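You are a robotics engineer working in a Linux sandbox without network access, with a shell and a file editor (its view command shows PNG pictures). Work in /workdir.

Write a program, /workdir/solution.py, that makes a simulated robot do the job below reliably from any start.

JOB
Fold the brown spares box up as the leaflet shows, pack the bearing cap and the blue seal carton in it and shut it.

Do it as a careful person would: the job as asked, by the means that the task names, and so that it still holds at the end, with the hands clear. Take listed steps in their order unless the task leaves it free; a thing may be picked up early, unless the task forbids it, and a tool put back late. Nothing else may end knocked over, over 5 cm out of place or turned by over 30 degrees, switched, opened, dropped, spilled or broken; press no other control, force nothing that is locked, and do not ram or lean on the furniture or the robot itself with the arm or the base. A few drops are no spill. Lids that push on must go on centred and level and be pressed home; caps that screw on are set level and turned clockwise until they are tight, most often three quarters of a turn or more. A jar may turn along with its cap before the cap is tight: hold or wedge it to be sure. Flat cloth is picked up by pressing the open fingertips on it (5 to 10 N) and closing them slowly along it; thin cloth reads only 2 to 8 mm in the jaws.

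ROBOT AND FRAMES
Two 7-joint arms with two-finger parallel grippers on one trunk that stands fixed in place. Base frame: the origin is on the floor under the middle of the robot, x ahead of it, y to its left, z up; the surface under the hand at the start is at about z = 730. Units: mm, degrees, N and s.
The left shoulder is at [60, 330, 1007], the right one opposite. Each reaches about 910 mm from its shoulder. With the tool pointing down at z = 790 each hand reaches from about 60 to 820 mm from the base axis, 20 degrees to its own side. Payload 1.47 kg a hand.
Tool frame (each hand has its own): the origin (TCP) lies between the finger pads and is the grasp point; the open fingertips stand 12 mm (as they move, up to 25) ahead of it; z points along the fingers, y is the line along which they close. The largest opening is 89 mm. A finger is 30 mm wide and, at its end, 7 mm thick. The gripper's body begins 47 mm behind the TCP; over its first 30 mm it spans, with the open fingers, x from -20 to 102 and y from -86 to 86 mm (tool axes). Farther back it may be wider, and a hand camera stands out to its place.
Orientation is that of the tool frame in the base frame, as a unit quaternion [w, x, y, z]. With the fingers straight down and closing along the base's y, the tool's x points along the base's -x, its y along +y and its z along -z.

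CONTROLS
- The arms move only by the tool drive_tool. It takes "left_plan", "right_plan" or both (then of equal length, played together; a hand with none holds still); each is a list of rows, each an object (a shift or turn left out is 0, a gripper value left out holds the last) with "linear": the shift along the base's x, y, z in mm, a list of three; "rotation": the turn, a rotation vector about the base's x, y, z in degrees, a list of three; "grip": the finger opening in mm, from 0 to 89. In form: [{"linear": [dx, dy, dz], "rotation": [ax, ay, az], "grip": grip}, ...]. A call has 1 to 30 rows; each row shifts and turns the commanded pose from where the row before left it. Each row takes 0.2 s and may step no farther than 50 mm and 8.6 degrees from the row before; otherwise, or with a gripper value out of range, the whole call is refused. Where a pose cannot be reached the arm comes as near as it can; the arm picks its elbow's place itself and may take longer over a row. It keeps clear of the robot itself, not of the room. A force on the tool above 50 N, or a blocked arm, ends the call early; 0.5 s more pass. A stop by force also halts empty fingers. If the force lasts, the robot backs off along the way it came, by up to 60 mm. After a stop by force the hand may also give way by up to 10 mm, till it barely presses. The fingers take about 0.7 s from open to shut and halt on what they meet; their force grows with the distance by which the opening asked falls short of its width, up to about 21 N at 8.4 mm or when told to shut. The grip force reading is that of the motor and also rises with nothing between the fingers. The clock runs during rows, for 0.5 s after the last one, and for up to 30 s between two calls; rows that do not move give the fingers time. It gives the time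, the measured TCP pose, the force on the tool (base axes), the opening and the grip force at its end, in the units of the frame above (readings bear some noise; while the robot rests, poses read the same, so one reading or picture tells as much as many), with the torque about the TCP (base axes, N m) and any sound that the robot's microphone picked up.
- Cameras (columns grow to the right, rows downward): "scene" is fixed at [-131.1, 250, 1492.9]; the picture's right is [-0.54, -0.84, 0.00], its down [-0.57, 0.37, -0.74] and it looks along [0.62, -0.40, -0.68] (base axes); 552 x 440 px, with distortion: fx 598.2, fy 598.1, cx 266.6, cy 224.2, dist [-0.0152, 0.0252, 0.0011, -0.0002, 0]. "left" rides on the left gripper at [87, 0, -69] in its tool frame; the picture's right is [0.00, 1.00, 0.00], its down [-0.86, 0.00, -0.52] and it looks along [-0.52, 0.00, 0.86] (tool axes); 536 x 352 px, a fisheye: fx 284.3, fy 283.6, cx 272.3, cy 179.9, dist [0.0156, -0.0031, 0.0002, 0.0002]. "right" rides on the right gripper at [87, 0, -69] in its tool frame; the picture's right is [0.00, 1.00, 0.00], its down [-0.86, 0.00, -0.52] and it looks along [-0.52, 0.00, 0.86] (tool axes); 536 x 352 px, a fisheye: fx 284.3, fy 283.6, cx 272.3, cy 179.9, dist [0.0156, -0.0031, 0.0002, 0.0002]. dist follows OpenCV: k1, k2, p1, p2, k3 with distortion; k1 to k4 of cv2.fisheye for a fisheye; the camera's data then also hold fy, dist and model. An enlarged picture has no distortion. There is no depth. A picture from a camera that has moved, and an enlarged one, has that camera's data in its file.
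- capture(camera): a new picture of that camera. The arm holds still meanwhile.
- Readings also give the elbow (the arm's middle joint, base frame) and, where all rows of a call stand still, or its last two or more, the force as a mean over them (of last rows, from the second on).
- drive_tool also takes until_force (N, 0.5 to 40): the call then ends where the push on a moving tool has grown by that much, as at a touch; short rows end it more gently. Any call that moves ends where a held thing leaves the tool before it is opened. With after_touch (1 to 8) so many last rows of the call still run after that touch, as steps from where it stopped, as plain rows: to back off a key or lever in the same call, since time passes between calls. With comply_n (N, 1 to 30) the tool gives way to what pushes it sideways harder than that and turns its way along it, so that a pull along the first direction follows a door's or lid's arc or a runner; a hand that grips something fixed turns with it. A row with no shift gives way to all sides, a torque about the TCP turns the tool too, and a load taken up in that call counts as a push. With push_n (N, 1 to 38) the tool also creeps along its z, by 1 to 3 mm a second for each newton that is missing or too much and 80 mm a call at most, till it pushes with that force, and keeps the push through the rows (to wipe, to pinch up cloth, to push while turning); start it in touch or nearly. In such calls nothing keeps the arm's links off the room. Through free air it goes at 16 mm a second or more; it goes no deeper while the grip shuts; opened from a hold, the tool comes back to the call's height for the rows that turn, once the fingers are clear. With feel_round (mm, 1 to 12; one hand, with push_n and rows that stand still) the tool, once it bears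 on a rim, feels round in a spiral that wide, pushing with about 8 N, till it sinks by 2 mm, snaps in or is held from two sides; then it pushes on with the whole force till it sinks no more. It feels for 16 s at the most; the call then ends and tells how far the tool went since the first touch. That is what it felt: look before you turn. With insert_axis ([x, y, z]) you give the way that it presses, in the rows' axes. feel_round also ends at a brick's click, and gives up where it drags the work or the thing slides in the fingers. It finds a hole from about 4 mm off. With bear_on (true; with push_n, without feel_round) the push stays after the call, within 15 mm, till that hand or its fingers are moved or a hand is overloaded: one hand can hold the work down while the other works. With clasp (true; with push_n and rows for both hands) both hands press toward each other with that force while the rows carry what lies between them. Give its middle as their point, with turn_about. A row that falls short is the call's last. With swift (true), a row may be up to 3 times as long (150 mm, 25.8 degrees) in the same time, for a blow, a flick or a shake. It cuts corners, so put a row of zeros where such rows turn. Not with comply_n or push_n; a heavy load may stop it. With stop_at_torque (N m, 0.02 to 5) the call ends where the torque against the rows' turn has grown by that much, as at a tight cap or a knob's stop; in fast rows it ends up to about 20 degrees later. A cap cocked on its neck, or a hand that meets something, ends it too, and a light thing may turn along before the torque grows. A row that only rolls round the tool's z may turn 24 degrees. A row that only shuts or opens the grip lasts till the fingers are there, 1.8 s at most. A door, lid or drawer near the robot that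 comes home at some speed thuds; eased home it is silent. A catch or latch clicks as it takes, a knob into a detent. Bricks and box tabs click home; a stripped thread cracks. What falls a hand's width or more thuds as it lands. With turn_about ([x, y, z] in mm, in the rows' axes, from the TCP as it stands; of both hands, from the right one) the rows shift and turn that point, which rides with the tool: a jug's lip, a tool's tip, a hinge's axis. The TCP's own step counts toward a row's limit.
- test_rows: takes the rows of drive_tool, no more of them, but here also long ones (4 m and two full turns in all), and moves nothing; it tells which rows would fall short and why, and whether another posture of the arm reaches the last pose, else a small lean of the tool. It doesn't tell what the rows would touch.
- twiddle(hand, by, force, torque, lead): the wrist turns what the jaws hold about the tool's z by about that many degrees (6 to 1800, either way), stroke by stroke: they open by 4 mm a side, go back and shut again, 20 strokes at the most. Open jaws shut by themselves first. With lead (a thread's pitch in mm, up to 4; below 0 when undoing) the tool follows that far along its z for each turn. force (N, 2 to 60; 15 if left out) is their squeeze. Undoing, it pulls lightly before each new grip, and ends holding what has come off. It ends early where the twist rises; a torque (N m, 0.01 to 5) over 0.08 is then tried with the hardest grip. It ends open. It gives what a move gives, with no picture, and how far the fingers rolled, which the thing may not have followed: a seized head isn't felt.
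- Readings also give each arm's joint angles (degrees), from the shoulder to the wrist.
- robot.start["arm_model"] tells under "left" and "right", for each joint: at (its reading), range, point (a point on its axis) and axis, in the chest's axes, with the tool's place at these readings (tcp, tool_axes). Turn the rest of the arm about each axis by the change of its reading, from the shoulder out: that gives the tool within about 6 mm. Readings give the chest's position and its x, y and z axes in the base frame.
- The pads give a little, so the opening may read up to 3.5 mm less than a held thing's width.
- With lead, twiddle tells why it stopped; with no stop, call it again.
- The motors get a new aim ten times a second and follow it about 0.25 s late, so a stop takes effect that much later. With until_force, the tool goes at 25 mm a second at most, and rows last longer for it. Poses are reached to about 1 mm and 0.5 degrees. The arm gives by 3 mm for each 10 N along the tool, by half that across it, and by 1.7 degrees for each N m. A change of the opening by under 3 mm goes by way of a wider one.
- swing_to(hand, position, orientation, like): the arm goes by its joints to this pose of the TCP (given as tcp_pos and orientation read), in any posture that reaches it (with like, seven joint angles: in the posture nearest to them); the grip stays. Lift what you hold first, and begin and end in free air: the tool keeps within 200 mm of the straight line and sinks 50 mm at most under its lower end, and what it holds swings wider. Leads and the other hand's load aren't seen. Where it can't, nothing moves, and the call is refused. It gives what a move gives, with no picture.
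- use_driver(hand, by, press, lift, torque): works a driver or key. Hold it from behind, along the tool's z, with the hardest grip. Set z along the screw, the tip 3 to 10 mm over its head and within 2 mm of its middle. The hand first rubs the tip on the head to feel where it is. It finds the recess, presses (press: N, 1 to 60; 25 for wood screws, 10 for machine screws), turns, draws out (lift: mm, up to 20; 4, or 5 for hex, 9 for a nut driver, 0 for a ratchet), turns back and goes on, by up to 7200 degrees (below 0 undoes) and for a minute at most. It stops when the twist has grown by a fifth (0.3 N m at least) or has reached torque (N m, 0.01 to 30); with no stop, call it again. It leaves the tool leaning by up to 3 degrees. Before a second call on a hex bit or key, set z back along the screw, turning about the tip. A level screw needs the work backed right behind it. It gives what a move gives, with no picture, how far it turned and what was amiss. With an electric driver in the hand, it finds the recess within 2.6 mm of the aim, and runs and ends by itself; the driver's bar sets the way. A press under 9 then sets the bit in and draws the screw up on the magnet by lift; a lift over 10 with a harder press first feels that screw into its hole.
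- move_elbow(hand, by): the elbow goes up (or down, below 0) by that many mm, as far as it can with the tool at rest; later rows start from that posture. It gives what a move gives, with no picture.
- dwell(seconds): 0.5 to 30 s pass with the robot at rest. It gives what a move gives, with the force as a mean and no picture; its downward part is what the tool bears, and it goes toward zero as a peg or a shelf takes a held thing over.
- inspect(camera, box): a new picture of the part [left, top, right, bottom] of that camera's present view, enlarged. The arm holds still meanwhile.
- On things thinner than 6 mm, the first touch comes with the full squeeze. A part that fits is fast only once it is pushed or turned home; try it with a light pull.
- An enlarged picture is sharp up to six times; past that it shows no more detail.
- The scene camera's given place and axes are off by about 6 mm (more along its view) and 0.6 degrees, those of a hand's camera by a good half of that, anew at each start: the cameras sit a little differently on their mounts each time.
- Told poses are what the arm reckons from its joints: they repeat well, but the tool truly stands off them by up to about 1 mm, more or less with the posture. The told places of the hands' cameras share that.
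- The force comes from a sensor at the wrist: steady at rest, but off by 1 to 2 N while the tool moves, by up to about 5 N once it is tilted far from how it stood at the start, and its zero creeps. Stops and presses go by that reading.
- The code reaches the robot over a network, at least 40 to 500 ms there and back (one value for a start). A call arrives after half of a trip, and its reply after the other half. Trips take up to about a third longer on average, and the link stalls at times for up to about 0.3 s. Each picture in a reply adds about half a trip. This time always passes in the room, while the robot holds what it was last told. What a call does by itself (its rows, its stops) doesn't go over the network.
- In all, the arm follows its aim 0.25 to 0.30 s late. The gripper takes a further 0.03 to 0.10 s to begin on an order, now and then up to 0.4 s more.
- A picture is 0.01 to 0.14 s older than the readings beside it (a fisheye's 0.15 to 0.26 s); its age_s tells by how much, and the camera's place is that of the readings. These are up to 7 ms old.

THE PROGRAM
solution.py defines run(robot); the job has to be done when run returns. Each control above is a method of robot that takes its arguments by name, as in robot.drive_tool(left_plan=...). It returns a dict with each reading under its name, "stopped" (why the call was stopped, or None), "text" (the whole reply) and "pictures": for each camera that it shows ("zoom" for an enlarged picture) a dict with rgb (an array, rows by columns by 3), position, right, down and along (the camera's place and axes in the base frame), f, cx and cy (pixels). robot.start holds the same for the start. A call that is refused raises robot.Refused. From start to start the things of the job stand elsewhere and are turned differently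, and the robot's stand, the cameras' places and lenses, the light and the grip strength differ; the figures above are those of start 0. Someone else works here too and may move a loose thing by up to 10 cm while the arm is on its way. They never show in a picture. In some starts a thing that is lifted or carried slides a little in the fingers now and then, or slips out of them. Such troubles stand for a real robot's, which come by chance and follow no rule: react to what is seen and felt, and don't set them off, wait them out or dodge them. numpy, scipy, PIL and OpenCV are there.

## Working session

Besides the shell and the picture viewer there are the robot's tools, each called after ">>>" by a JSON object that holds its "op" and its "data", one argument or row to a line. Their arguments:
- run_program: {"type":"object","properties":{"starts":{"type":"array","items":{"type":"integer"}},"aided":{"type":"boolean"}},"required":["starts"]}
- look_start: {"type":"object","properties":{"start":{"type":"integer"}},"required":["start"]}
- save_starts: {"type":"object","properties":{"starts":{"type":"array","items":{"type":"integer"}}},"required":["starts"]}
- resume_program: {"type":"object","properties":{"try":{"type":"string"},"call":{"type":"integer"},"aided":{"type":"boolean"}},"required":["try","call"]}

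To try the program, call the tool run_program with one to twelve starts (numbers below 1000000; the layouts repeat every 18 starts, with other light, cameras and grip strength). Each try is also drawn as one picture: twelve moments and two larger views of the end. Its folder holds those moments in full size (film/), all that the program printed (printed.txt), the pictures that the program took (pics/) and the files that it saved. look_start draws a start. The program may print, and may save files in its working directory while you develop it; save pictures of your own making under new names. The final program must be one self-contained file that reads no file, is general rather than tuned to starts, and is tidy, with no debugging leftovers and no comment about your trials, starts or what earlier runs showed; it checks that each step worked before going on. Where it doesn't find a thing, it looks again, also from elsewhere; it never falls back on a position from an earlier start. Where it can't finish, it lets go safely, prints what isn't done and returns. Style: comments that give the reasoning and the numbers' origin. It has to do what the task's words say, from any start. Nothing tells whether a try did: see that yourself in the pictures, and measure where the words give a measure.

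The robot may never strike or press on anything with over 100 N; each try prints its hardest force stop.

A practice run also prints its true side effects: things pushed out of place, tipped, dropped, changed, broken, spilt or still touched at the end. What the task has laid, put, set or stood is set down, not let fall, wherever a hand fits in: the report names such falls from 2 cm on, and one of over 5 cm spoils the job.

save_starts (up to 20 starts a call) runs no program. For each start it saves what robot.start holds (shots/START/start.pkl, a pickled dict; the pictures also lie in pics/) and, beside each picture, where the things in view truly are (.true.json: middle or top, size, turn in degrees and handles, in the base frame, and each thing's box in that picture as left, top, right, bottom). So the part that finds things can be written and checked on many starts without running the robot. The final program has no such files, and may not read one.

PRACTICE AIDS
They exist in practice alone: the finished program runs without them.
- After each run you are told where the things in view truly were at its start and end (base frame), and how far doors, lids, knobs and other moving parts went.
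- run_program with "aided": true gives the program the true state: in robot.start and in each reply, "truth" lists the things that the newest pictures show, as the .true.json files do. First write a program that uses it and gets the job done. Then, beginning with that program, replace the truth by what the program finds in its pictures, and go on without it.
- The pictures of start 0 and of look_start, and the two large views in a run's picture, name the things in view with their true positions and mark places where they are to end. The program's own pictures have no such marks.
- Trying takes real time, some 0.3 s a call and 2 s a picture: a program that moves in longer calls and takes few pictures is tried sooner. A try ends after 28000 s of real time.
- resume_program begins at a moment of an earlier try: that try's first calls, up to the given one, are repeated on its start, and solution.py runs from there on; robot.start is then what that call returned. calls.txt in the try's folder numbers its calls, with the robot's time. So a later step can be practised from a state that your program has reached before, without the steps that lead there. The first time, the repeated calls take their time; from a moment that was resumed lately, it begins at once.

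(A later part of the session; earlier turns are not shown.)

>>> {"op": "run_program", "data": {
  "starts": [22,23,28,30,18,24,29,34]
}}

```text
start 22: the program ran to its end; ended at 648 s after 345 calls; force stops 0; side effects: none; picture: runs/058_start22/film.png
truly, at the start (base frame, mm): brown spares box middle [442.0, -197.0, 731.0], turned -167.0 degrees; bearing cap middle [553.0, 180.0, 742.0], turned -140.0 degrees; brown spares box inside top [443.0, -199.0, 733.0], turned -167.0 degrees; blue seal carton middle [403.0, 141.0, 741.0], turned -109.0 degrees; brown spares box inner wall middle [404.0, -32.0, 731.0], turned to -0.0 degrees (shut 90.0, open 0.0); brown spares box wall top middle [410.0, -59.0, 731.0], turned to -0.0 degrees (shut 90.0, open 0.0); brown spares box left front ear middle [540.0, -58.0, 731.0], turned to -0.0 degrees (shut 90.0, open 0.0); brown spares box front wall middle [417.0, -88.0, 731.0], turned to -0.0 degrees (shut 90.0, open 0.0); brown spares box right side middle [319.0, -226.0, 731.0], turned to 0.0 degrees (shut 90.0, open 0.0); brown spares box back wall middle [468.0, -306.0, 731.0], turned to -0.0 degrees (shut 90.0, open 0.0); brown spares box left side middle [566.0, -168.0, 731.0], turned to 0.0 degrees (shut 90.0, open 0.0); brown spares box right front ear middle [293.0, -116.0, 731.0], turned to -0.0 degrees (shut 90.0, open 0.0); brown spares box right back ear middle [344.0, -335.0, 731.0], turned to 0.0 degrees (shut 90.0, open 0.0); brown spares box left back ear middle [592.0, -277.0, 731.0], turned to 0.0 degrees (shut 90.0, open 0.0); brown spares box lid middle [492.0, -410.0, 731.0], turned to 0.0 degrees (shut 90.0, open 0.0); brown spares box right lid wing middle [379.0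, -440.0, 731.0], turned to 0.0 degrees (shut 90.0, open 0.0)
truly, at the end (base frame, mm): brown spares box wall top middle [457.0, -38.0, 783.0], turned to 81.8 degrees (shut 90.0, open 0.0); brown spares box front wall middle [457.0, -35.0, 757.0], turned to 89.5 degrees (shut 90.0, open 0.0); brown spares box lid flap middle [459.0, -47.0, 764.0], turned to 88.0 degrees (shut 90.0, open 0.0); brown spares box inner wall middle [458.0, -42.0, 758.0], turned to 97.3 degrees (shut 90.0, open 0.0); brown spares box lid middle [474.0, -128.0, 784.0], turned to 91.5 degrees (shut 90.0, open 0.0); brown spares box left lid wing middle [567.0, -107.0, 764.0], turned to 93.7 degrees (shut 90.0, open 0.0); brown spares box right lid wing middle [379.0, -141.0, 764.0], turned to 95.2 degrees (shut 90.0, open 0.0); brown spares box left side middle [572.0, -102.0, 757.0], turned to 90.0 degrees (shut 90.0, open 0.0); brown spares box right side middle [372.0, -139.0, 757.0], turned to 89.9 degrees (shut 90.0, open 0.0); brown spares box back wall middle [488.0, -207.0, 757.0], turned to 87.5 degrees (shut 90.0, open 0.0); leaflet middle [834.0, -260.0, 863.0], turned -88.0 degrees
truly, parts that move: brown spares box inner wall turns from 90 (shut) to 0 (open) degrees: -0 at the start, -0 to 109.5 on the way, 97.3 at the end; brown spares box wall top turns from 90 (shut) to 0 (open) degrees: -0 at the start, -0 to 97.3 on the way, 81.8 at the end; brown spares box left front ear turns from 90 (shut) to 0 (open) degrees: -0 at the start, -65.6 to 158.4 on the way, 89.6 at the end; brown spares box front wall turns from 90 (shut) to 0 (open) degrees: -0 at the start, -0 to 90.5 on the way, 89.5 at the end; brown spares box right side turns from 90 (shut) to 0 (open) degrees: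 0 at the start, 0 to 153 on the way, 89.9 at the end; brown spares box back wall turns from 90 (shut) to 0 (open) degrees: -0 at the start, -0.1 to 90.5 on the way, 87.5 at the end; brown spares box left side turns from 90 (shut) to 0 (open) degrees: 0 at the start, 0 to 156.9 on the way, 90 at the end; brown spares box right front ear turns from 90 (shut) to 0 (open) degrees: -0 at the start, -52.8 to 153.9 on the way, 89.6 at the end
The box is folded, packed and shut.

start 23: the program ran to its end; ended at 716 s after 378 calls; force stops 0; side effects: none; picture: runs/058_start23/film.png
truly, at the start (base frame, mm): brown spares box middle [462.0, -151.0, 731.0], turned 173.0 degrees; bearing cap middle [540.0, 170.0, 742.0], turned -7.0 degrees; brown spares box inside top [462.0, -152.0, 733.0], turned 173.0 degrees; blue seal carton middle [665.0, 45.0, 741.0], turned -91.0 degrees; brown spares box back wall middle [449.0, -262.0, 731.0], turned to -0.0 degrees (shut 90.0, open 0.0); brown spares box left back ear middle [575.0, -277.0, 731.0], turned to 0.0 degrees (shut 90.0, open 0.0); brown spares box left side middle [588.0, -166.0, 731.0], turned to 0.0 degrees (shut 90.0, open 0.0); brown spares box lid middle [436.0, -368.0, 731.0], turned to 0.0 degrees (shut 90.0, open 0.0); brown spares box left lid wing middle [551.0, -386.0, 731.0], turned to 0.0 degrees (shut 90.0, open 0.0); brown spares box right back ear middle [323.0, -246.0, 731.0], turned to 0.0 degrees (shut 90.0, open 0.0); brown spares box inner wall middle [482.0, 18.0, 731.0], turned to -0.0 degrees (shut 90.0, open 0.0); brown spares box right side middle [336.0, -135.0, 731.0], turned to 0.0 degrees (shut 90.0, open 0.0); brown spares box front wall middle [475.0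, -39.0, 731.0], turned to -0.0 degrees (shut 90.0, open 0.0); brown spares box left front ear middle [602.0, -54.0, 731.0], turned to -0.0 degrees (shut 90.0, open 0.0); brown spares box wall top middle [479.0, -10.0, 731.0], turned to -0.0 degrees (shut 90.0, open 0.0); brown spares box right lid wing middle [319.0, -358.0, 731.0], turned to 0.0 degrees (shut 90.0, open 0.0)
truly, at the end (base frame, mm): brown spares box middle [473.0, -123.0, 731.0], turned -173.0 degrees; brown spares box wall top middle [463.0, -41.0, 783.0], turned to 81.9 degrees (shut 90.0, open 0.0); brown spares box front wall middle [462.0, -37.0, 757.0], turned to 89.5 degrees (shut 90.0, open 0.0); brown spares box lid flap middle [464.0, -49.0, 764.0], turned to 87.9 degrees (shut 90.0, open 0.0); brown spares box inner wall middle [463.0, -44.0, 758.0], turned to 97.3 degrees (shut 90.0, open 0.0); brown spares box lid middle [474.0, -131.0, 784.0], turned to 91.7 degrees (shut 90.0, open 0.0); brown spares box right lid wing middle [379.0, -139.0, 764.0], turned to 95.3 degrees (shut 90.0, open 0.0); brown spares box left lid wing middle [568.0, -115.0, 764.0], turned to 95.5 degrees (shut 90.0, open 0.0); brown spares box right side middle [372.0, -136.0, 757.0], turned to 89.9 degrees (shut 90.0, open 0.0); brown spares box left side middle [573.0, -111.0, 757.0], turned to 91.0 degrees (shut 90.0, open 0.0); brown spares box back wall middle [484.0, -211.0, 757.0], turned to 87.5 degrees (shut 90.0, open 0.0); leaflet middle [838.0, -283.0, 863.0], turned -79.0 degrees; gauge caddy middle [490.0, 445.0, 748.0], turned -90.0 degrees
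truly, parts that move: brown spares box back wall turns from 90 (shut) to 0 (open) degrees: -0 at the start, -0.1 to 90.5 on the way, 87.5 at the end; brown spares box left back ear turns from 90 (shut) to 0 (open) degrees: 0 at the start, -68 to 158.4 on the way, 89.1 at the end; brown spares box left side turns from 90 (shut) to 0 (open) degrees: 0 at the start, 0 to 157.6 on the way, 91 at the end; brown spares box lid turns from 90 (shut) to 0 (open) degrees: 0 at the start, -0.2 to 91.9 on the way, 91.7 at the end; brown spares box left lid wing turns from 90 (shut) to 0 (open) degrees: 0 at the start, 0 to 165.6 on the way, 95.5 at the end; brown spares box right back ear turns from 90 (shut) to 0 (open) degrees: 0 at the start, -52 to 154.7 on the way, 87.1 at the end; brown spares box inner wall turns from 90 (shut) to 0 (open) degrees: -0 at the start, -0 to 109.5 on the way, 97.3 at the end; brown spares box right side turns from 90 (shut) to 0 (open) degrees: 0 at the start, 0 to 152.8 on the way, 89.9 at the end
Trying again: the ear was not felt
The box is folded, packed and shut.

start 28: the program ran to its end; ended at 769 s after 358 calls; force stops 1, the hardest at 50 N; side effects: none; picture: runs/058_start28/film.png
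truly, at the start (base frame, mm): brown spares box middle [487.0, -113.0, 731.0], turned -170.0 degrees; bearing cap middle [611.0, 147.0, 742.0], turned 136.0 degrees; brown spares box inside top [488.0, -114.0, 733.0], turned -170.0 degrees; blue seal carton middle [368.0, 161.0, 741.0], turned 124.0 degrees; brown spares box right side middle [362.0, -135.0, 731.0], turned to 0.0 degrees (shut 90.0, open 0.0); brown spares box back wall middle [507.0, -223.0, 731.0], turned to -0.0 degrees (shut 90.0, open 0.0); brown spares box right back ear middle [382.0, -245.0, 731.0], turned to 0.0 degrees (shut 90.0, open 0.0); brown spares box front wall middle [467.0, -2.0, 731.0], turned to -0.0 degrees (shut 90.0, open 0.0); brown spares box right front ear middle [342.0, -25.0, 731.0], turned to -0.0 degrees (shut 90.0, open 0.0); brown spares box inner wall middle [457.0, 54.0, 731.0], turned to -0.0 degrees (shut 90.0, open 0.0); brown spares box wall top middle [462.0, 26.0, 731.0], turned to -0.0 degrees (shut 90.0, open 0.0); brown spares box lid middle [526.0, -328.0, 731.0], turned to 0.0 degrees (shut 90.0, open 0.0); brown spares box left side middle [612.0, -90.0, 731.0], turned to 0.0 degrees (shut 90.0, open 0.0); brown spares box right lid wing middle [412.0, -353.0, 731.0], turned to 0.0 degrees (shut 90.0, open 0.0); brown spares box left back ear middle [632.0, -200.0, 731.0], turned to 0.0 degrees (shut 90.0, open 0.0); brown spares box left front ear middle [592.0, 21.0, 731.0], turned to -0.0 degrees (shut 90.0, open 0.0)
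truly, at the end (base frame, mm): brown spares box wall top middle [432.0, -77.0, 783.0], turned to 81.6 degrees (shut 90.0, open 0.0); brown spares box back wall middle [453.0, -247.0, 757.0], turned to 87.5 degrees (shut 90.0, open 0.0); brown spares box lid flap middle [433.0, -85.0, 765.0], turned to 88.2 degrees (shut 90.0, open 0.0); brown spares box front wall middle [431.0, -74.0, 757.0], turned to 89.5 degrees (shut 90.0, open 0.0); brown spares box inner wall middle [432.0, -81.0, 758.0], turned to 97.5 degrees (shut 90.0, open 0.0); leaflet middle [772.0, -393.0, 863.0], turned -91.0 degrees; brown spares box lid middle [443.0, -167.0, 784.0], turned to 91.3 degrees (shut 90.0, open 0.0); brown spares box right lid wing middle [348.0, -175.0, 765.0], turned to 96.4 degrees (shut 90.0, open 0.0); brown spares box left side middle [543.0, -147.0, 757.0], turned to 90.0 degrees (shut 90.0, open 0.0); brown spares box right side middle [341.0, -172.0, 757.0], turned to 89.9 degrees (shut 90.0, open 0.0)
truly, parts that move: brown spares box right side turns from 90 (shut) to 0 (open) degrees: 0 at the start, 0 to 154.4 on the way, 89.9 at the end; brown spares box back wall turns from 90 (shut) to 0 (open) degrees: -0 at the start, -0.1 to 90.5 on the way, 87.5 at the end; brown spares box right back ear turns from 90 (shut) to 0 (open) degrees: 0 at the start, -57.5 to 154.3 on the way, 89.5 at the end; brown spares box front wall turns from 90 (shut) to 0 (open) degrees: -0 at the start, -0 to 90.5 on the way, 89.5 at the end; brown spares box right front ear turns from 90 (shut) to 0 (open) degrees: -0 at the start, -57.5 to 153.2 on the way, 89.6 at the end; brown spares box inner wall turns from 90 (shut) to 0 (open) degrees: -0 at the start, -0 to 109 on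 the way, 97.5 at the end; brown spares box wall top turns from 90 (shut) to 0 (open) degrees: -0 at the start, -0 to 97.2 on the way, 81.6 at the end; brown spares box lid turns from 90 (shut) to 0 (open) degrees: 0 at the start, -1.3 to 91.9 on the way, 91.3 at the end
The box is folded, packed and shut.

start 30: the program ran to its end; ended at 672 s after 360 calls; force stops 0; side effects: none; picture: runs/058_start30/film.png
truly, at the start (base frame, mm): brown spares box middle [567.0, -110.0, 731.0], turned 164.0 degrees; bearing cap middle [501.0, 120.0, 742.0], turned 4.0 degrees; brown spares box inside top [566.0, -111.0, 733.0], turned 164.0 degrees; blue seal carton middle [395.0, 47.0, 741.0], turned 103.0 degrees; brown spares box back wall middle [536.0, -218.0, 731.0], turned to -0.0 degrees (shut 90.0, open 0.0); brown spares box lid middle [507.0, -321.0, 731.0], turned to 0.0 degrees (shut 90.0, open 0.0); brown spares box left back ear middle [659.0, -252.0, 731.0], turned to 0.0 degrees (shut 90.0, open 0.0); brown spares box left lid wing middle [619.0, -356.0, 731.0], turned to 0.0 degrees (shut 90.0, open 0.0); brown spares box inner wall middle [613.0, 53.0, 731.0], turned to -0.0 degrees (shut 90.0, open 0.0); brown spares box wall top middle [605.0, 26.0, 731.0], turned to -0.0 degrees (shut 90.0, open 0.0); leaflet middle [818.0, -347.0, 863.0], turned -92.0 degrees; brown spares box left side middle [689.0, -144.0, 731.0], turned to 0.0 degrees (shut 90.0, open 0.0); brown spares box right front ear middle [475.0, 33.0, 731.0], turned to -0.0 degrees (shut 90.0, open 0.0); brown spares box lid flap middle [479.0, -420.0, 731.0], turned to 0.0 degrees (shut 90.0, open 0.0); brown spares box right lid wing middle [394.0,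 -292.0, 731.0], turned to 0.0 degrees (shut 90.0, open 0.0); brown spares box right back ear middle [414.0, -183.0, 731.0], turned to 0.0 degrees (shut 90.0, open 0.0)
truly, at the end (base frame, mm): brown spares box wall top middle [451.0, -61.0, 783.0], turned to 82.0 degrees (shut 90.0, open 0.0); brown spares box front wall middle [451.0, -58.0, 757.0], turned to 89.5 degrees (shut 90.0, open 0.0); brown spares box lid flap middle [452.0, -69.0, 763.0], turned to 87.8 degrees (shut 90.0, open 0.0); brown spares box inner wall middle [452.0, -65.0, 758.0], turned to 97.1 degrees (shut 90.0, open 0.0); brown spares box lid middle [461.0, -151.0, 783.0], turned to 91.8 degrees (shut 90.0, open 0.0); brown spares box right lid wing middle [366.0, -158.0, 764.0], turned to 94.6 degrees (shut 90.0, open 0.0); brown spares box right side middle [359.0, -155.0, 757.0], turned to 90.0 degrees (shut 90.0, open 0.0); brown spares box left side middle [561.0, -133.0, 757.0], turned to 90.0 degrees (shut 90.0, open 0.0); brown spares box back wall middle [469.0, -231.0, 757.0], turned to 87.5 degrees (shut 90.0, open 0.0); leaflet middle [818.0, -347.0, 863.0], turned -92.0 degrees; gauge caddy middle [490.0, 445.0, 748.0], turned -90.0 degrees
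truly, parts that move: brown spares box back wall turns from 90 (shut) to 0 (open) degrees: -0 at the start, -0.2 to 90.5 on the way, 87.5 at the end; brown spares box lid turns from 90 (shut) to 0 (open) degrees: 0 at the start, -1.5 to 92.2 on the way, 91.8 at the end; brown spares box left back ear turns from 90 (shut) to 0 (open) degrees: 0 at the start, -65.2 to 156.4 on the way, 87.9 at the end; brown spares box left lid wing turns from 90 (shut) to 0 (open) degrees: 0 at the start, 0 to 164.6 on the way, 94.8 at the end; brown spares box inner wall turns from 90 (shut) to 0 (open) degrees: -0 at the start, -0 to 109 on the way, 97.1 at the end; brown spares box wall top turns from 90 (shut) to 0 (open) degrees: -0 at the start, -0 to 97.3 on the way, 82 at the end; brown spares box left side turns from 90 (shut) to 0 (open) degrees: 0 at the start, 0 to 156.8 on the way, 90 at the end; brown spares box right front ear turns from 90 (shut) to 0 (open) degrees: -0 at the start, -58.2 to 153.4 on the way, 89.6 at the end
The box is folded, packed and shut.

start 18: the program ran to its end; ended at 688 s after 351 calls; force stops 0; side effects: none; picture: runs/058_start18/film.png
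truly, at the start (base frame, mm): brown spares box middle [436.0, -212.0, 731.0], turned -169.0 degrees; bearing cap middle [547.0, 160.0, 742.0], turned 86.0 degrees; brown spares box inside top [436.0, -213.0, 733.0], turned -169.0 degrees; blue seal carton middle [483.0, 58.0, 741.0], turned 143.0 degrees; brown spares box back wall middle [457.0, -322.0, 731.0], turned to -0.0 degrees (shut 90.0, open 0.0); brown spares box right back ear middle [332.0, -345.0, 731.0], turned to 0.0 degrees (shut 90.0, open 0.0); brown spares box right side middle [311.0, -235.0, 731.0], turned to 0.0 degrees (shut 90.0, open 0.0); brown spares box lid middle [476.0, -427.0, 731.0], turned to 0.0 degrees (shut 90.0, open 0.0); brown spares box right lid wing middle [362.0, -452.0, 731.0], turned to 0.0 degrees (shut 90.0, open 0.0); brown spares box inner wall middle [404.0, -45.0, 731.0], turned to -0.0 degrees (shut 90.0, open 0.0); brown spares box wall top middle [410.0, -73.0, 731.0], turned to -0.0 degrees (shut 90.0, open 0.0); brown spares box left back ear middle [581.0, -298.0, 731.0], turned to 0.0 degrees (shut 90.0, open 0.0); brown spares box front wall middle [415.0, -101.0, 731.0], turned to -0.0 degrees (shut 90.0, open 0.0); brown spares box left side middle [561.0, -188.0, 731.0], turned to 0.0 degrees (shut 90.0, open 0.0); brown spares box right front ear middle [290.0, -125.0, 731.0], turned to -0.0 degrees (shut 90.0, open 0.0); brown spares box left lid wing middle [592.0, -409.0, 731.0], turned to 0.0 degrees (shut 90.0, open 0.0)
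truly, at the end (base frame, mm): brown spares box middle [453.0, -144.0, 731.0], turned -174.0 degrees; brown spares box wall top middle [444.0, -61.0, 783.0], turned to 82.0 degrees (shut 90.0, open 0.0); brown spares box front wall middle [444.0, -58.0, 757.0], turned to 89.5 degrees (shut 90.0, open 0.0); brown spares box lid flap middle [445.0, -70.0, 763.0], turned to 87.7 degrees (shut 90.0, open 0.0); brown spares box inner wall middle [444.0, -65.0, 758.0], turned to 97.1 degrees (shut 90.0, open 0.0); brown spares box lid middle [453.0, -152.0, 783.0], turned to 92.0 degrees (shut 90.0, open 0.0); brown spares box left lid wing middle [548.0, -138.0, 763.0], turned to 95.0 degrees (shut 90.0, open 0.0); brown spares box right side middle [352.0, -155.0, 757.0], turned to 89.8 degrees (shut 90.0, open 0.0); brown spares box left side middle [554.0, -134.0, 757.0], turned to 89.9 degrees (shut 90.0, open 0.0); brown spares box back wall middle [462.0, -232.0, 757.0], turned to 87.5 degrees (shut 90.0, open 0.0); leaflet middle [799.0, -433.0, 863.0], turned -84.0 degrees; gauge caddy middle [490.0, 395.0, 748.0], turned -90.0 degrees
truly, parts that move: brown spares box back wall turns from 90 (shut) to 0 (open) degrees: -0 at the start, -0.1 to 90.5 on the way, 87.5 at the end; brown spares box right back ear turns from 90 (shut) to 0 (open) degrees: 0 at the start, -53.7 to 153.2 on the way, 90 at the end; brown spares box right side turns from 90 (shut) to 0 (open) degrees: 0 at the start, 0 to 153.2 on the way, 89.8 at the end; brown spares box lid turns from 90 (shut) to 0 (open) degrees: 0 at the start, -1.1 to 92.5 on the way, 92 at the end; brown spares box right lid wing turns from 90 (shut) to 0 (open) degrees: 0 at the start, 0 to 165 on the way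, 95.5 at the end; brown spares box inner wall turns from 90 (shut) to 0 (open) degrees: -0 at the start, -0 to 108.8 on the way, 97.1 at the end; brown spares box wall top turns from 90 (shut) to 0 (open) degrees: -0 at the start, -0 to 97.3 on the way, 82 at the end; brown spares box left back ear turns from 90 (shut) to 0 (open) degrees: 0 at the start, -68 to 157.2 on the way, 88.9 at the end
The box is folded, packed and shut.

start 24: the program ran to its end; ended at 743 s after 391 calls; force stops 0; side effects: none; picture: runs/058_start24/film.png
truly, at the start (base frame, mm): brown spares box middle [417.0, -201.0, 731.0], turned 154.0 degrees; bearing cap middle [450.0, 87.0, 742.0], turned 171.0 degrees; brown spares box inside top [417.0, -202.0, 733.0], turned 154.0 degrees; blue seal carton middle [295.0, 138.0, 741.0], turned -139.0 degrees; brown spares box front wall middle [466.0, -99.0, 731.0], turned to -0.0 degrees (shut 90.0, open 0.0); brown spares box back wall middle [369.0, -302.0, 731.0], turned to -0.0 degrees (shut 90.0, open 0.0); brown spares box right side middle [303.0, -145.0, 731.0], turned to 0.0 degrees (shut 90.0, open 0.0); brown spares box left side middle [532.0, -256.0, 731.0], turned to 0.0 degrees (shut 90.0, open 0.0); brown spares box wall top middle [479.0, -73.0, 731.0], turned to -0.0 degrees (shut 90.0, open 0.0); brown spares box inner wall middle [491.0, -48.0, 731.0], turned to -0.0 degrees (shut 90.0, open 0.0); brown spares box right front ear middle [352.0, -44.0, 731.0], turned to -0.0 degrees (shut 90.0, open 0.0); gauge caddy middle [390.0, 395.0, 748.0], turned -90.0 degrees; brown spares box left front ear middle [581.0, -154.0, 731.0], turned to -0.0 degrees (shut 90.0, open 0.0); brown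 spares box right back ear middle [255.0, -246.0, 731.0], turned to 0.0 degrees (shut 90.0, open 0.0); brown spares box left back ear middle [483.0, -356.0, 731.0], turned to 0.0 degrees (shut 90.0, open 0.0); brown spares box lid middle [322.0, -398.0, 731.0], turned to 0.0 degrees (shut 90.0, open 0.0)
truly, at the end (base frame, mm): leaflet middle [707.0, -405.0, 863.0], turned -103.0 degrees; brown spares box wall top middle [441.0, -57.0, 783.0], turned to 81.8 degrees (shut 90.0, open 0.0); brown spares box back wall middle [461.0, -227.0, 757.0], turned to 87.5 degrees (shut 90.0, open 0.0); brown spares box lid flap middle [442.0, -66.0, 765.0], turned to 88.2 degrees (shut 90.0, open 0.0); brown spares box front wall middle [441.0, -54.0, 757.0], turned to 89.5 degrees (shut 90.0, open 0.0); brown spares box inner wall middle [442.0, -61.0, 758.0], turned to 97.3 degrees (shut 90.0, open 0.0); brown spares box lid middle [452.0, -147.0, 784.0], turned to 91.3 degrees (shut 90.0, open 0.0); brown spares box left lid wing middle [546.0, -133.0, 765.0], turned to 95.3 degrees (shut 90.0, open 0.0); brown spares box right lid wing middle [357.0, -155.0, 765.0], turned to 95.6 degrees (shut 90.0, open 0.0); brown spares box left side middle [552.0, -129.0, 757.0], turned to 89.9 degrees (shut 90.0, open 0.0); brown spares box right side middle [350.0, -152.0, 757.0], turned to 89.9 degrees (shut 90.0, open 0.0)
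truly, parts that move: brown spares box front wall turns from 90 (shut) to 0 (open) degrees: -0 at the start, -0 to 90.5 on the way, 89.5 at the end; brown spares box back wall turns from 90 (shut) to 0 (open) degrees: -0 at the start, -0.1 to 90.5 on the way, 87.5 at the end; brown spares box right side turns from 90 (shut) to 0 (open) degrees: 0 at the start, 0 to 155.3 on the way, 89.9 at the end; brown spares box left side turns from 90 (shut) to 0 (open) degrees: 0 at the start, 0 to 154.1 on the way, 89.9 at the end; brown spares box wall top turns from 90 (shut) to 0 (open) degrees: -0 at the start, -0 to 97.7 on the way, 81.8 at the end; brown spares box inner wall turns from 90 (shut) to 0 (open) degrees: -0 at the start, -0 to 108.9 on the way, 97.3 at the end; brown spares box right front ear turns from 90 (shut) to 0 (open) degrees: -0 at the start, -60.6 to 152.6 on the way, 89.6 at the end; brown spares box left front ear turns from 90 (shut) to 0 (open) degrees: -0 at the start, -56.6 to 158.4 on the way, 89.6 at the end
The box is folded, packed and shut.

start 29: the program ran to its end; ended at 634 s after 347 calls; force stops 0; side effects: none; picture: runs/058_start29/film.png
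truly, at the start (base frame, mm): brown spares box middle [407.0, -27.0, 731.0], turned -163.0 degrees; bearing cap middle [320.0, 314.0, 742.0], turned -68.0 degrees; brown spares box inside top [407.0, -29.0, 733.0], turned -163.0 degrees; blue seal carton middle [435.0, 273.0, 741.0], turned 122.0 degrees; brown spares box back wall middle [440.0, -135.0, 731.0], turned to -0.0 degrees (shut 90.0, open 0.0); brown spares box left back ear middle [561.0, -97.0, 731.0], turned to 0.0 degrees (shut 90.0, open 0.0); brown spares box left side middle [528.0, 10.0, 731.0], turned to 0.0 degrees (shut 90.0, open 0.0); gauge caddy middle [440.0, 545.0, 748.0], turned -90.0 degrees; brown spares box lid middle [471.0, -237.0, 731.0], turned to 0.0 degrees (shut 90.0, open 0.0); brown spares box right back ear middle [318.0, -171.0, 731.0], turned to 0.0 degrees (shut 90.0, open 0.0); brown spares box right side middle [285.0, -64.0, 731.0], turned to 0.0 degrees (shut 90.0, open 0.0); brown spares box front wall middle [374.0, 80.0, 731.0], turned to -0.0 degrees (shut 90.0, open 0.0); brown spares box left lid wing middle [583.0, -206.0, 731.0], turned to 0.0 degrees (shut 90.0, open 0.0); brown spares box left front ear middle [496.0, 117.0, 731.0], turned to -0.0 degrees (shut 90.0, open 0.0); brown spares box wall top middle [366.0, 108.0, 731.0], turned to -0.0 degrees (shut 90.0, open 0.0); brown spares box right lid wing middle [360.0, -274.0, 731.0], turned to 0.0 degrees (shut 90.0, open 0.0)
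truly, at the end (base frame, mm): brown spares box wall top middle [367.0, 171.0, 783.0], turned to 83.3 degrees (shut 90.0, open 0.0); brown spares box front wall middle [366.0, 175.0, 757.0], turned to 89.5 degrees (shut 90.0, open 0.0); brown spares box lid flap middle [369.0, 163.0, 764.0], turned to 88.0 degrees (shut 90.0, open 0.0); brown spares box inner wall middle [368.0, 168.0, 758.0], turned to 95.9 degrees (shut 90.0, open 0.0); brown spares box lid middle [391.0, 84.0, 784.0], turned to 91.5 degrees (shut 90.0, open 0.0); brown spares box right lid wing middle [298.0, 62.0, 764.0], turned to 95.4 degrees (shut 90.0, open 0.0); brown spares box left lid wing middle [482.0, 112.0, 764.0], turned to 94.8 degrees (shut 90.0, open 0.0); leaflet middle [748.0, -125.0, 863.0], turned -94.0 degrees; brown spares box right side middle [291.0, 64.0, 757.0], turned to 89.9 degrees (shut 90.0, open 0.0); brown spares box left side middle [487.0, 117.0, 757.0], turned to 90.0 degrees (shut 90.0, open 0.0); brown spares box back wall middle [412.0, 6.0, 757.0], turned to 87.5 degrees (shut 90.0, open 0.0); gauge caddy middle [440.0, 545.0, 748.0], turned -90.0 degrees
truly, parts that move: brown spares box back wall turns from 90 (shut) to 0 (open) degrees: -0 at the start, -0.1 to 90.5 on the way, 87.5 at the end; brown spares box left back ear turns from 90 (shut) to 0 (open) degrees: 0 at the start, -68 to 155.3 on the way, 87.1 at the end; brown spares box left side turns from 90 (shut) to 0 (open) degrees: 0 at the start, 0 to 157.6 on the way, 90 at the end; brown spares box lid turns from 90 (shut) to 0 (open) degrees: 0 at the start, -0.2 to 92 on the way, 91.5 at the end; brown spares box right back ear turns from 90 (shut) to 0 (open) degrees: 0 at the start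, -43.4 to 158 on the way, 90 at the end; brown spares box right side turns from 90 (shut) to 0 (open) degrees: 0 at the start, 0 to 150.5 on the way, 89.9 at the end; brown spares box front wall turns from 90 (shut) to 0 (open) degrees: -0 at the start, -0 to 90.5 on the way, 89.5 at the end; brown spares box left lid wing turns from 90 (shut) to 0 (open) degrees: 0 at the start, 0 to 164.8 on the way, 94.8 at the end
The box is folded, packed and shut.

start 34: the program ran to its end; ended at 620 s after 329 calls; force stops 0; side effects: none; picture: runs/058_start34/film.png
truly, at the start (base frame, mm): brown spares box middle [520.0, -35.0, 731.0], turned 175.0 degrees; bearing cap middle [403.0, 304.0, 742.0], turned -150.0 degrees; brown spares box inside top [519.0, -36.0, 733.0], turned 175.0 degrees; blue seal carton middle [597.0, 217.0, 741.0], turned 127.0 degrees; brown spares box inner wall middle [534.0, 134.0, 731.0], turned to -0.0 degrees (shut 90.0, open 0.0); brown spares box wall top middle [532.0, 106.0, 731.0], turned to -0.0 degrees (shut 90.0, open 0.0); brown spares box right front ear middle [403.0, 88.0, 731.0], turned to -0.0 degrees (shut 90.0, open 0.0); brown spares box front wall middle [529.0, 77.0, 731.0], turned to -0.0 degrees (shut 90.0, open 0.0); brown spares box right back ear middle [384.0, -135.0, 731.0], turned to 0.0 degrees (shut 90.0, open 0.0); brown spares box back wall middle [510.0, -146.0, 731.0], turned to -0.0 degrees (shut 90.0, open 0.0); brown spares box right side middle [393.0, -24.0, 731.0], turned to 0.0 degrees (shut 90.0, open 0.0); brown spares box left front ear middle [656.0, 67.0, 731.0], turned to -0.0 degrees (shut 90.0, open 0.0); brown spares box right lid wing middle [384.0, -246.0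, 731.0], turned to 0.0 degrees (shut 90.0, open 0.0); brown spares box lid middle [501.0, -253.0, 731.0], turned to 0.0 degrees (shut 90.0, open 0.0); brown spares box left back ear middle [637.0, -157.0, 731.0], turned to 0.0 degrees (shut 90.0, open 0.0); gauge caddy middle [541.0, 545.0, 748.0], turned -90.0 degrees
truly, at the end (base frame, mm): brown spares box wall top middle [518.0, 54.0, 783.0], turned to 81.3 degrees (shut 90.0, open 0.0); brown spares box front wall middle [519.0, 58.0, 757.0], turned to 89.5 degrees (shut 90.0, open 0.0); brown spares box lid flap middle [518.0, 46.0, 764.0], turned to 88.0 degrees (shut 90.0, open 0.0); brown spares box inner wall middle [518.0, 51.0, 758.0], turned to 97.8 degrees (shut 90.0, open 0.0); brown spares box lid middle [511.0, -36.0, 784.0], turned to 91.6 degrees (shut 90.0, open 0.0); brown spares box right lid wing middle [417.0, -25.0, 764.0], turned to 95.2 degrees (shut 90.0, open 0.0); brown spares box right side middle [411.0, -21.0, 757.0], turned to 90.0 degrees (shut 90.0, open 0.0); brown spares box left side middle [613.0, -37.0, 757.0], turned to 90.0 degrees (shut 90.0, open 0.0); brown spares box back wall middle [505.0, -116.0, 757.0], turned to 87.5 degrees (shut 90.0, open 0.0); leaflet middle [810.0, -204.0, 863.0], turned -93.0 degrees; gauge caddy middle [541.0, 545.0, 748.0], turned -90.0 degrees; white stock carton middle [888.0, 170.0, 742.0], turned -92.0 degrees; red stock carton middle [888.0, 290.0, 750.0], turned -89.0 degrees
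truly, parts that move: brown spares box inner wall turns from 90 (shut) to 0 (open) degrees: -0 at the start, -0 to 110 on the way, 97.8 at the end; brown spares box wall top turns from 90 (shut) to 0 (open) degrees: -0 at the start, -0 to 97.3 on the way, 81.3 at the end; brown spares box right front ear turns from 90 (shut) to 0 (open) degrees: -0 at the start, -61.7 to 151.3 on the way, 89.6 at the end; brown spares box front wall turns from 90 (shut) to 0 (open) degrees: -0 at the start, -0 to 90.6 on the way, 89.5 at the end; brown spares box right back ear turns from 90 (shut) to 0 (open) degrees: 0 at the start, -61.6 to 152.9 on the way, 89.5 at the end; brown spares box back wall turns from 90 (shut) to 0 (open) degrees: -0 at the start, -0.1 to 90.5 on the way, 87.5 at the end; brown spares box right side turns from 90 (shut) to 0 (open) degrees: 0 at the start, 0 to 155.6 on the way, 90 at the end; brown spares box left front ear turns from 90 (shut) to 0 (open) degrees: -0 at the start, -68.6 to 161.3 on the way, 89.6 at the end
The box is folded, packed and shut.
```

```bash
cd /workdir; ls runs/058_start28; head -5 runs/058_start28/calls.txt | cut -c1-200; grep -n -i -B3 -A3 "limit\|50 N" runs/058_start28/calls.txt | cut -c1-220 | head -20
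```

```text
calls.txt
film
film.png
pics
printed.txt
solution.py
1 4.8 s swing_to
2 9.9 s swing_to
3 11.0 s drive_tool
4 12.3 s dwell
5 12.7 s capture
```

```bash
cd /workdir; ls; cat build.sh; wc -l solution.py src/*; ls runs | tail -20
```

```text
__pycache__
build.sh
dev
pics
runs
shots
solution.py
src
src_bak_ctx1954
src_ok052
src_ok056
src_ok058
start0
tmp
#!/bin/bash
# usage: build.sh            -> final program;  build.sh "dict(truebox=1)" -> with the dev hook
cd /workdir
cat src/a_base.py src/b_vision.py src/c_plan.py src/d_arm.py src/e_job.py > solution.py
if [ -n "$1" ]; then sed "s|dict(CONFIG)|$1|" dev/hook.py >> solution.py; fi
python3 -m py_compile solution.py && wc -l solution.py
  1484 solution.py
   115 src/a_base.py
   326 src/b_vision.py
   237 src/c_plan.py
   178 src/d_arm.py
   628 src/e_job.py
  2968 total
053_start8
054_start2
055_start2
056_start1
056_start15
056_start17
056_start2
056_start3
056_start7
056_start8
056_start9
057_start7
058_start18
058_start22
058_start23
058_start24
058_start28
058_start29
058_start30
058_start34
```

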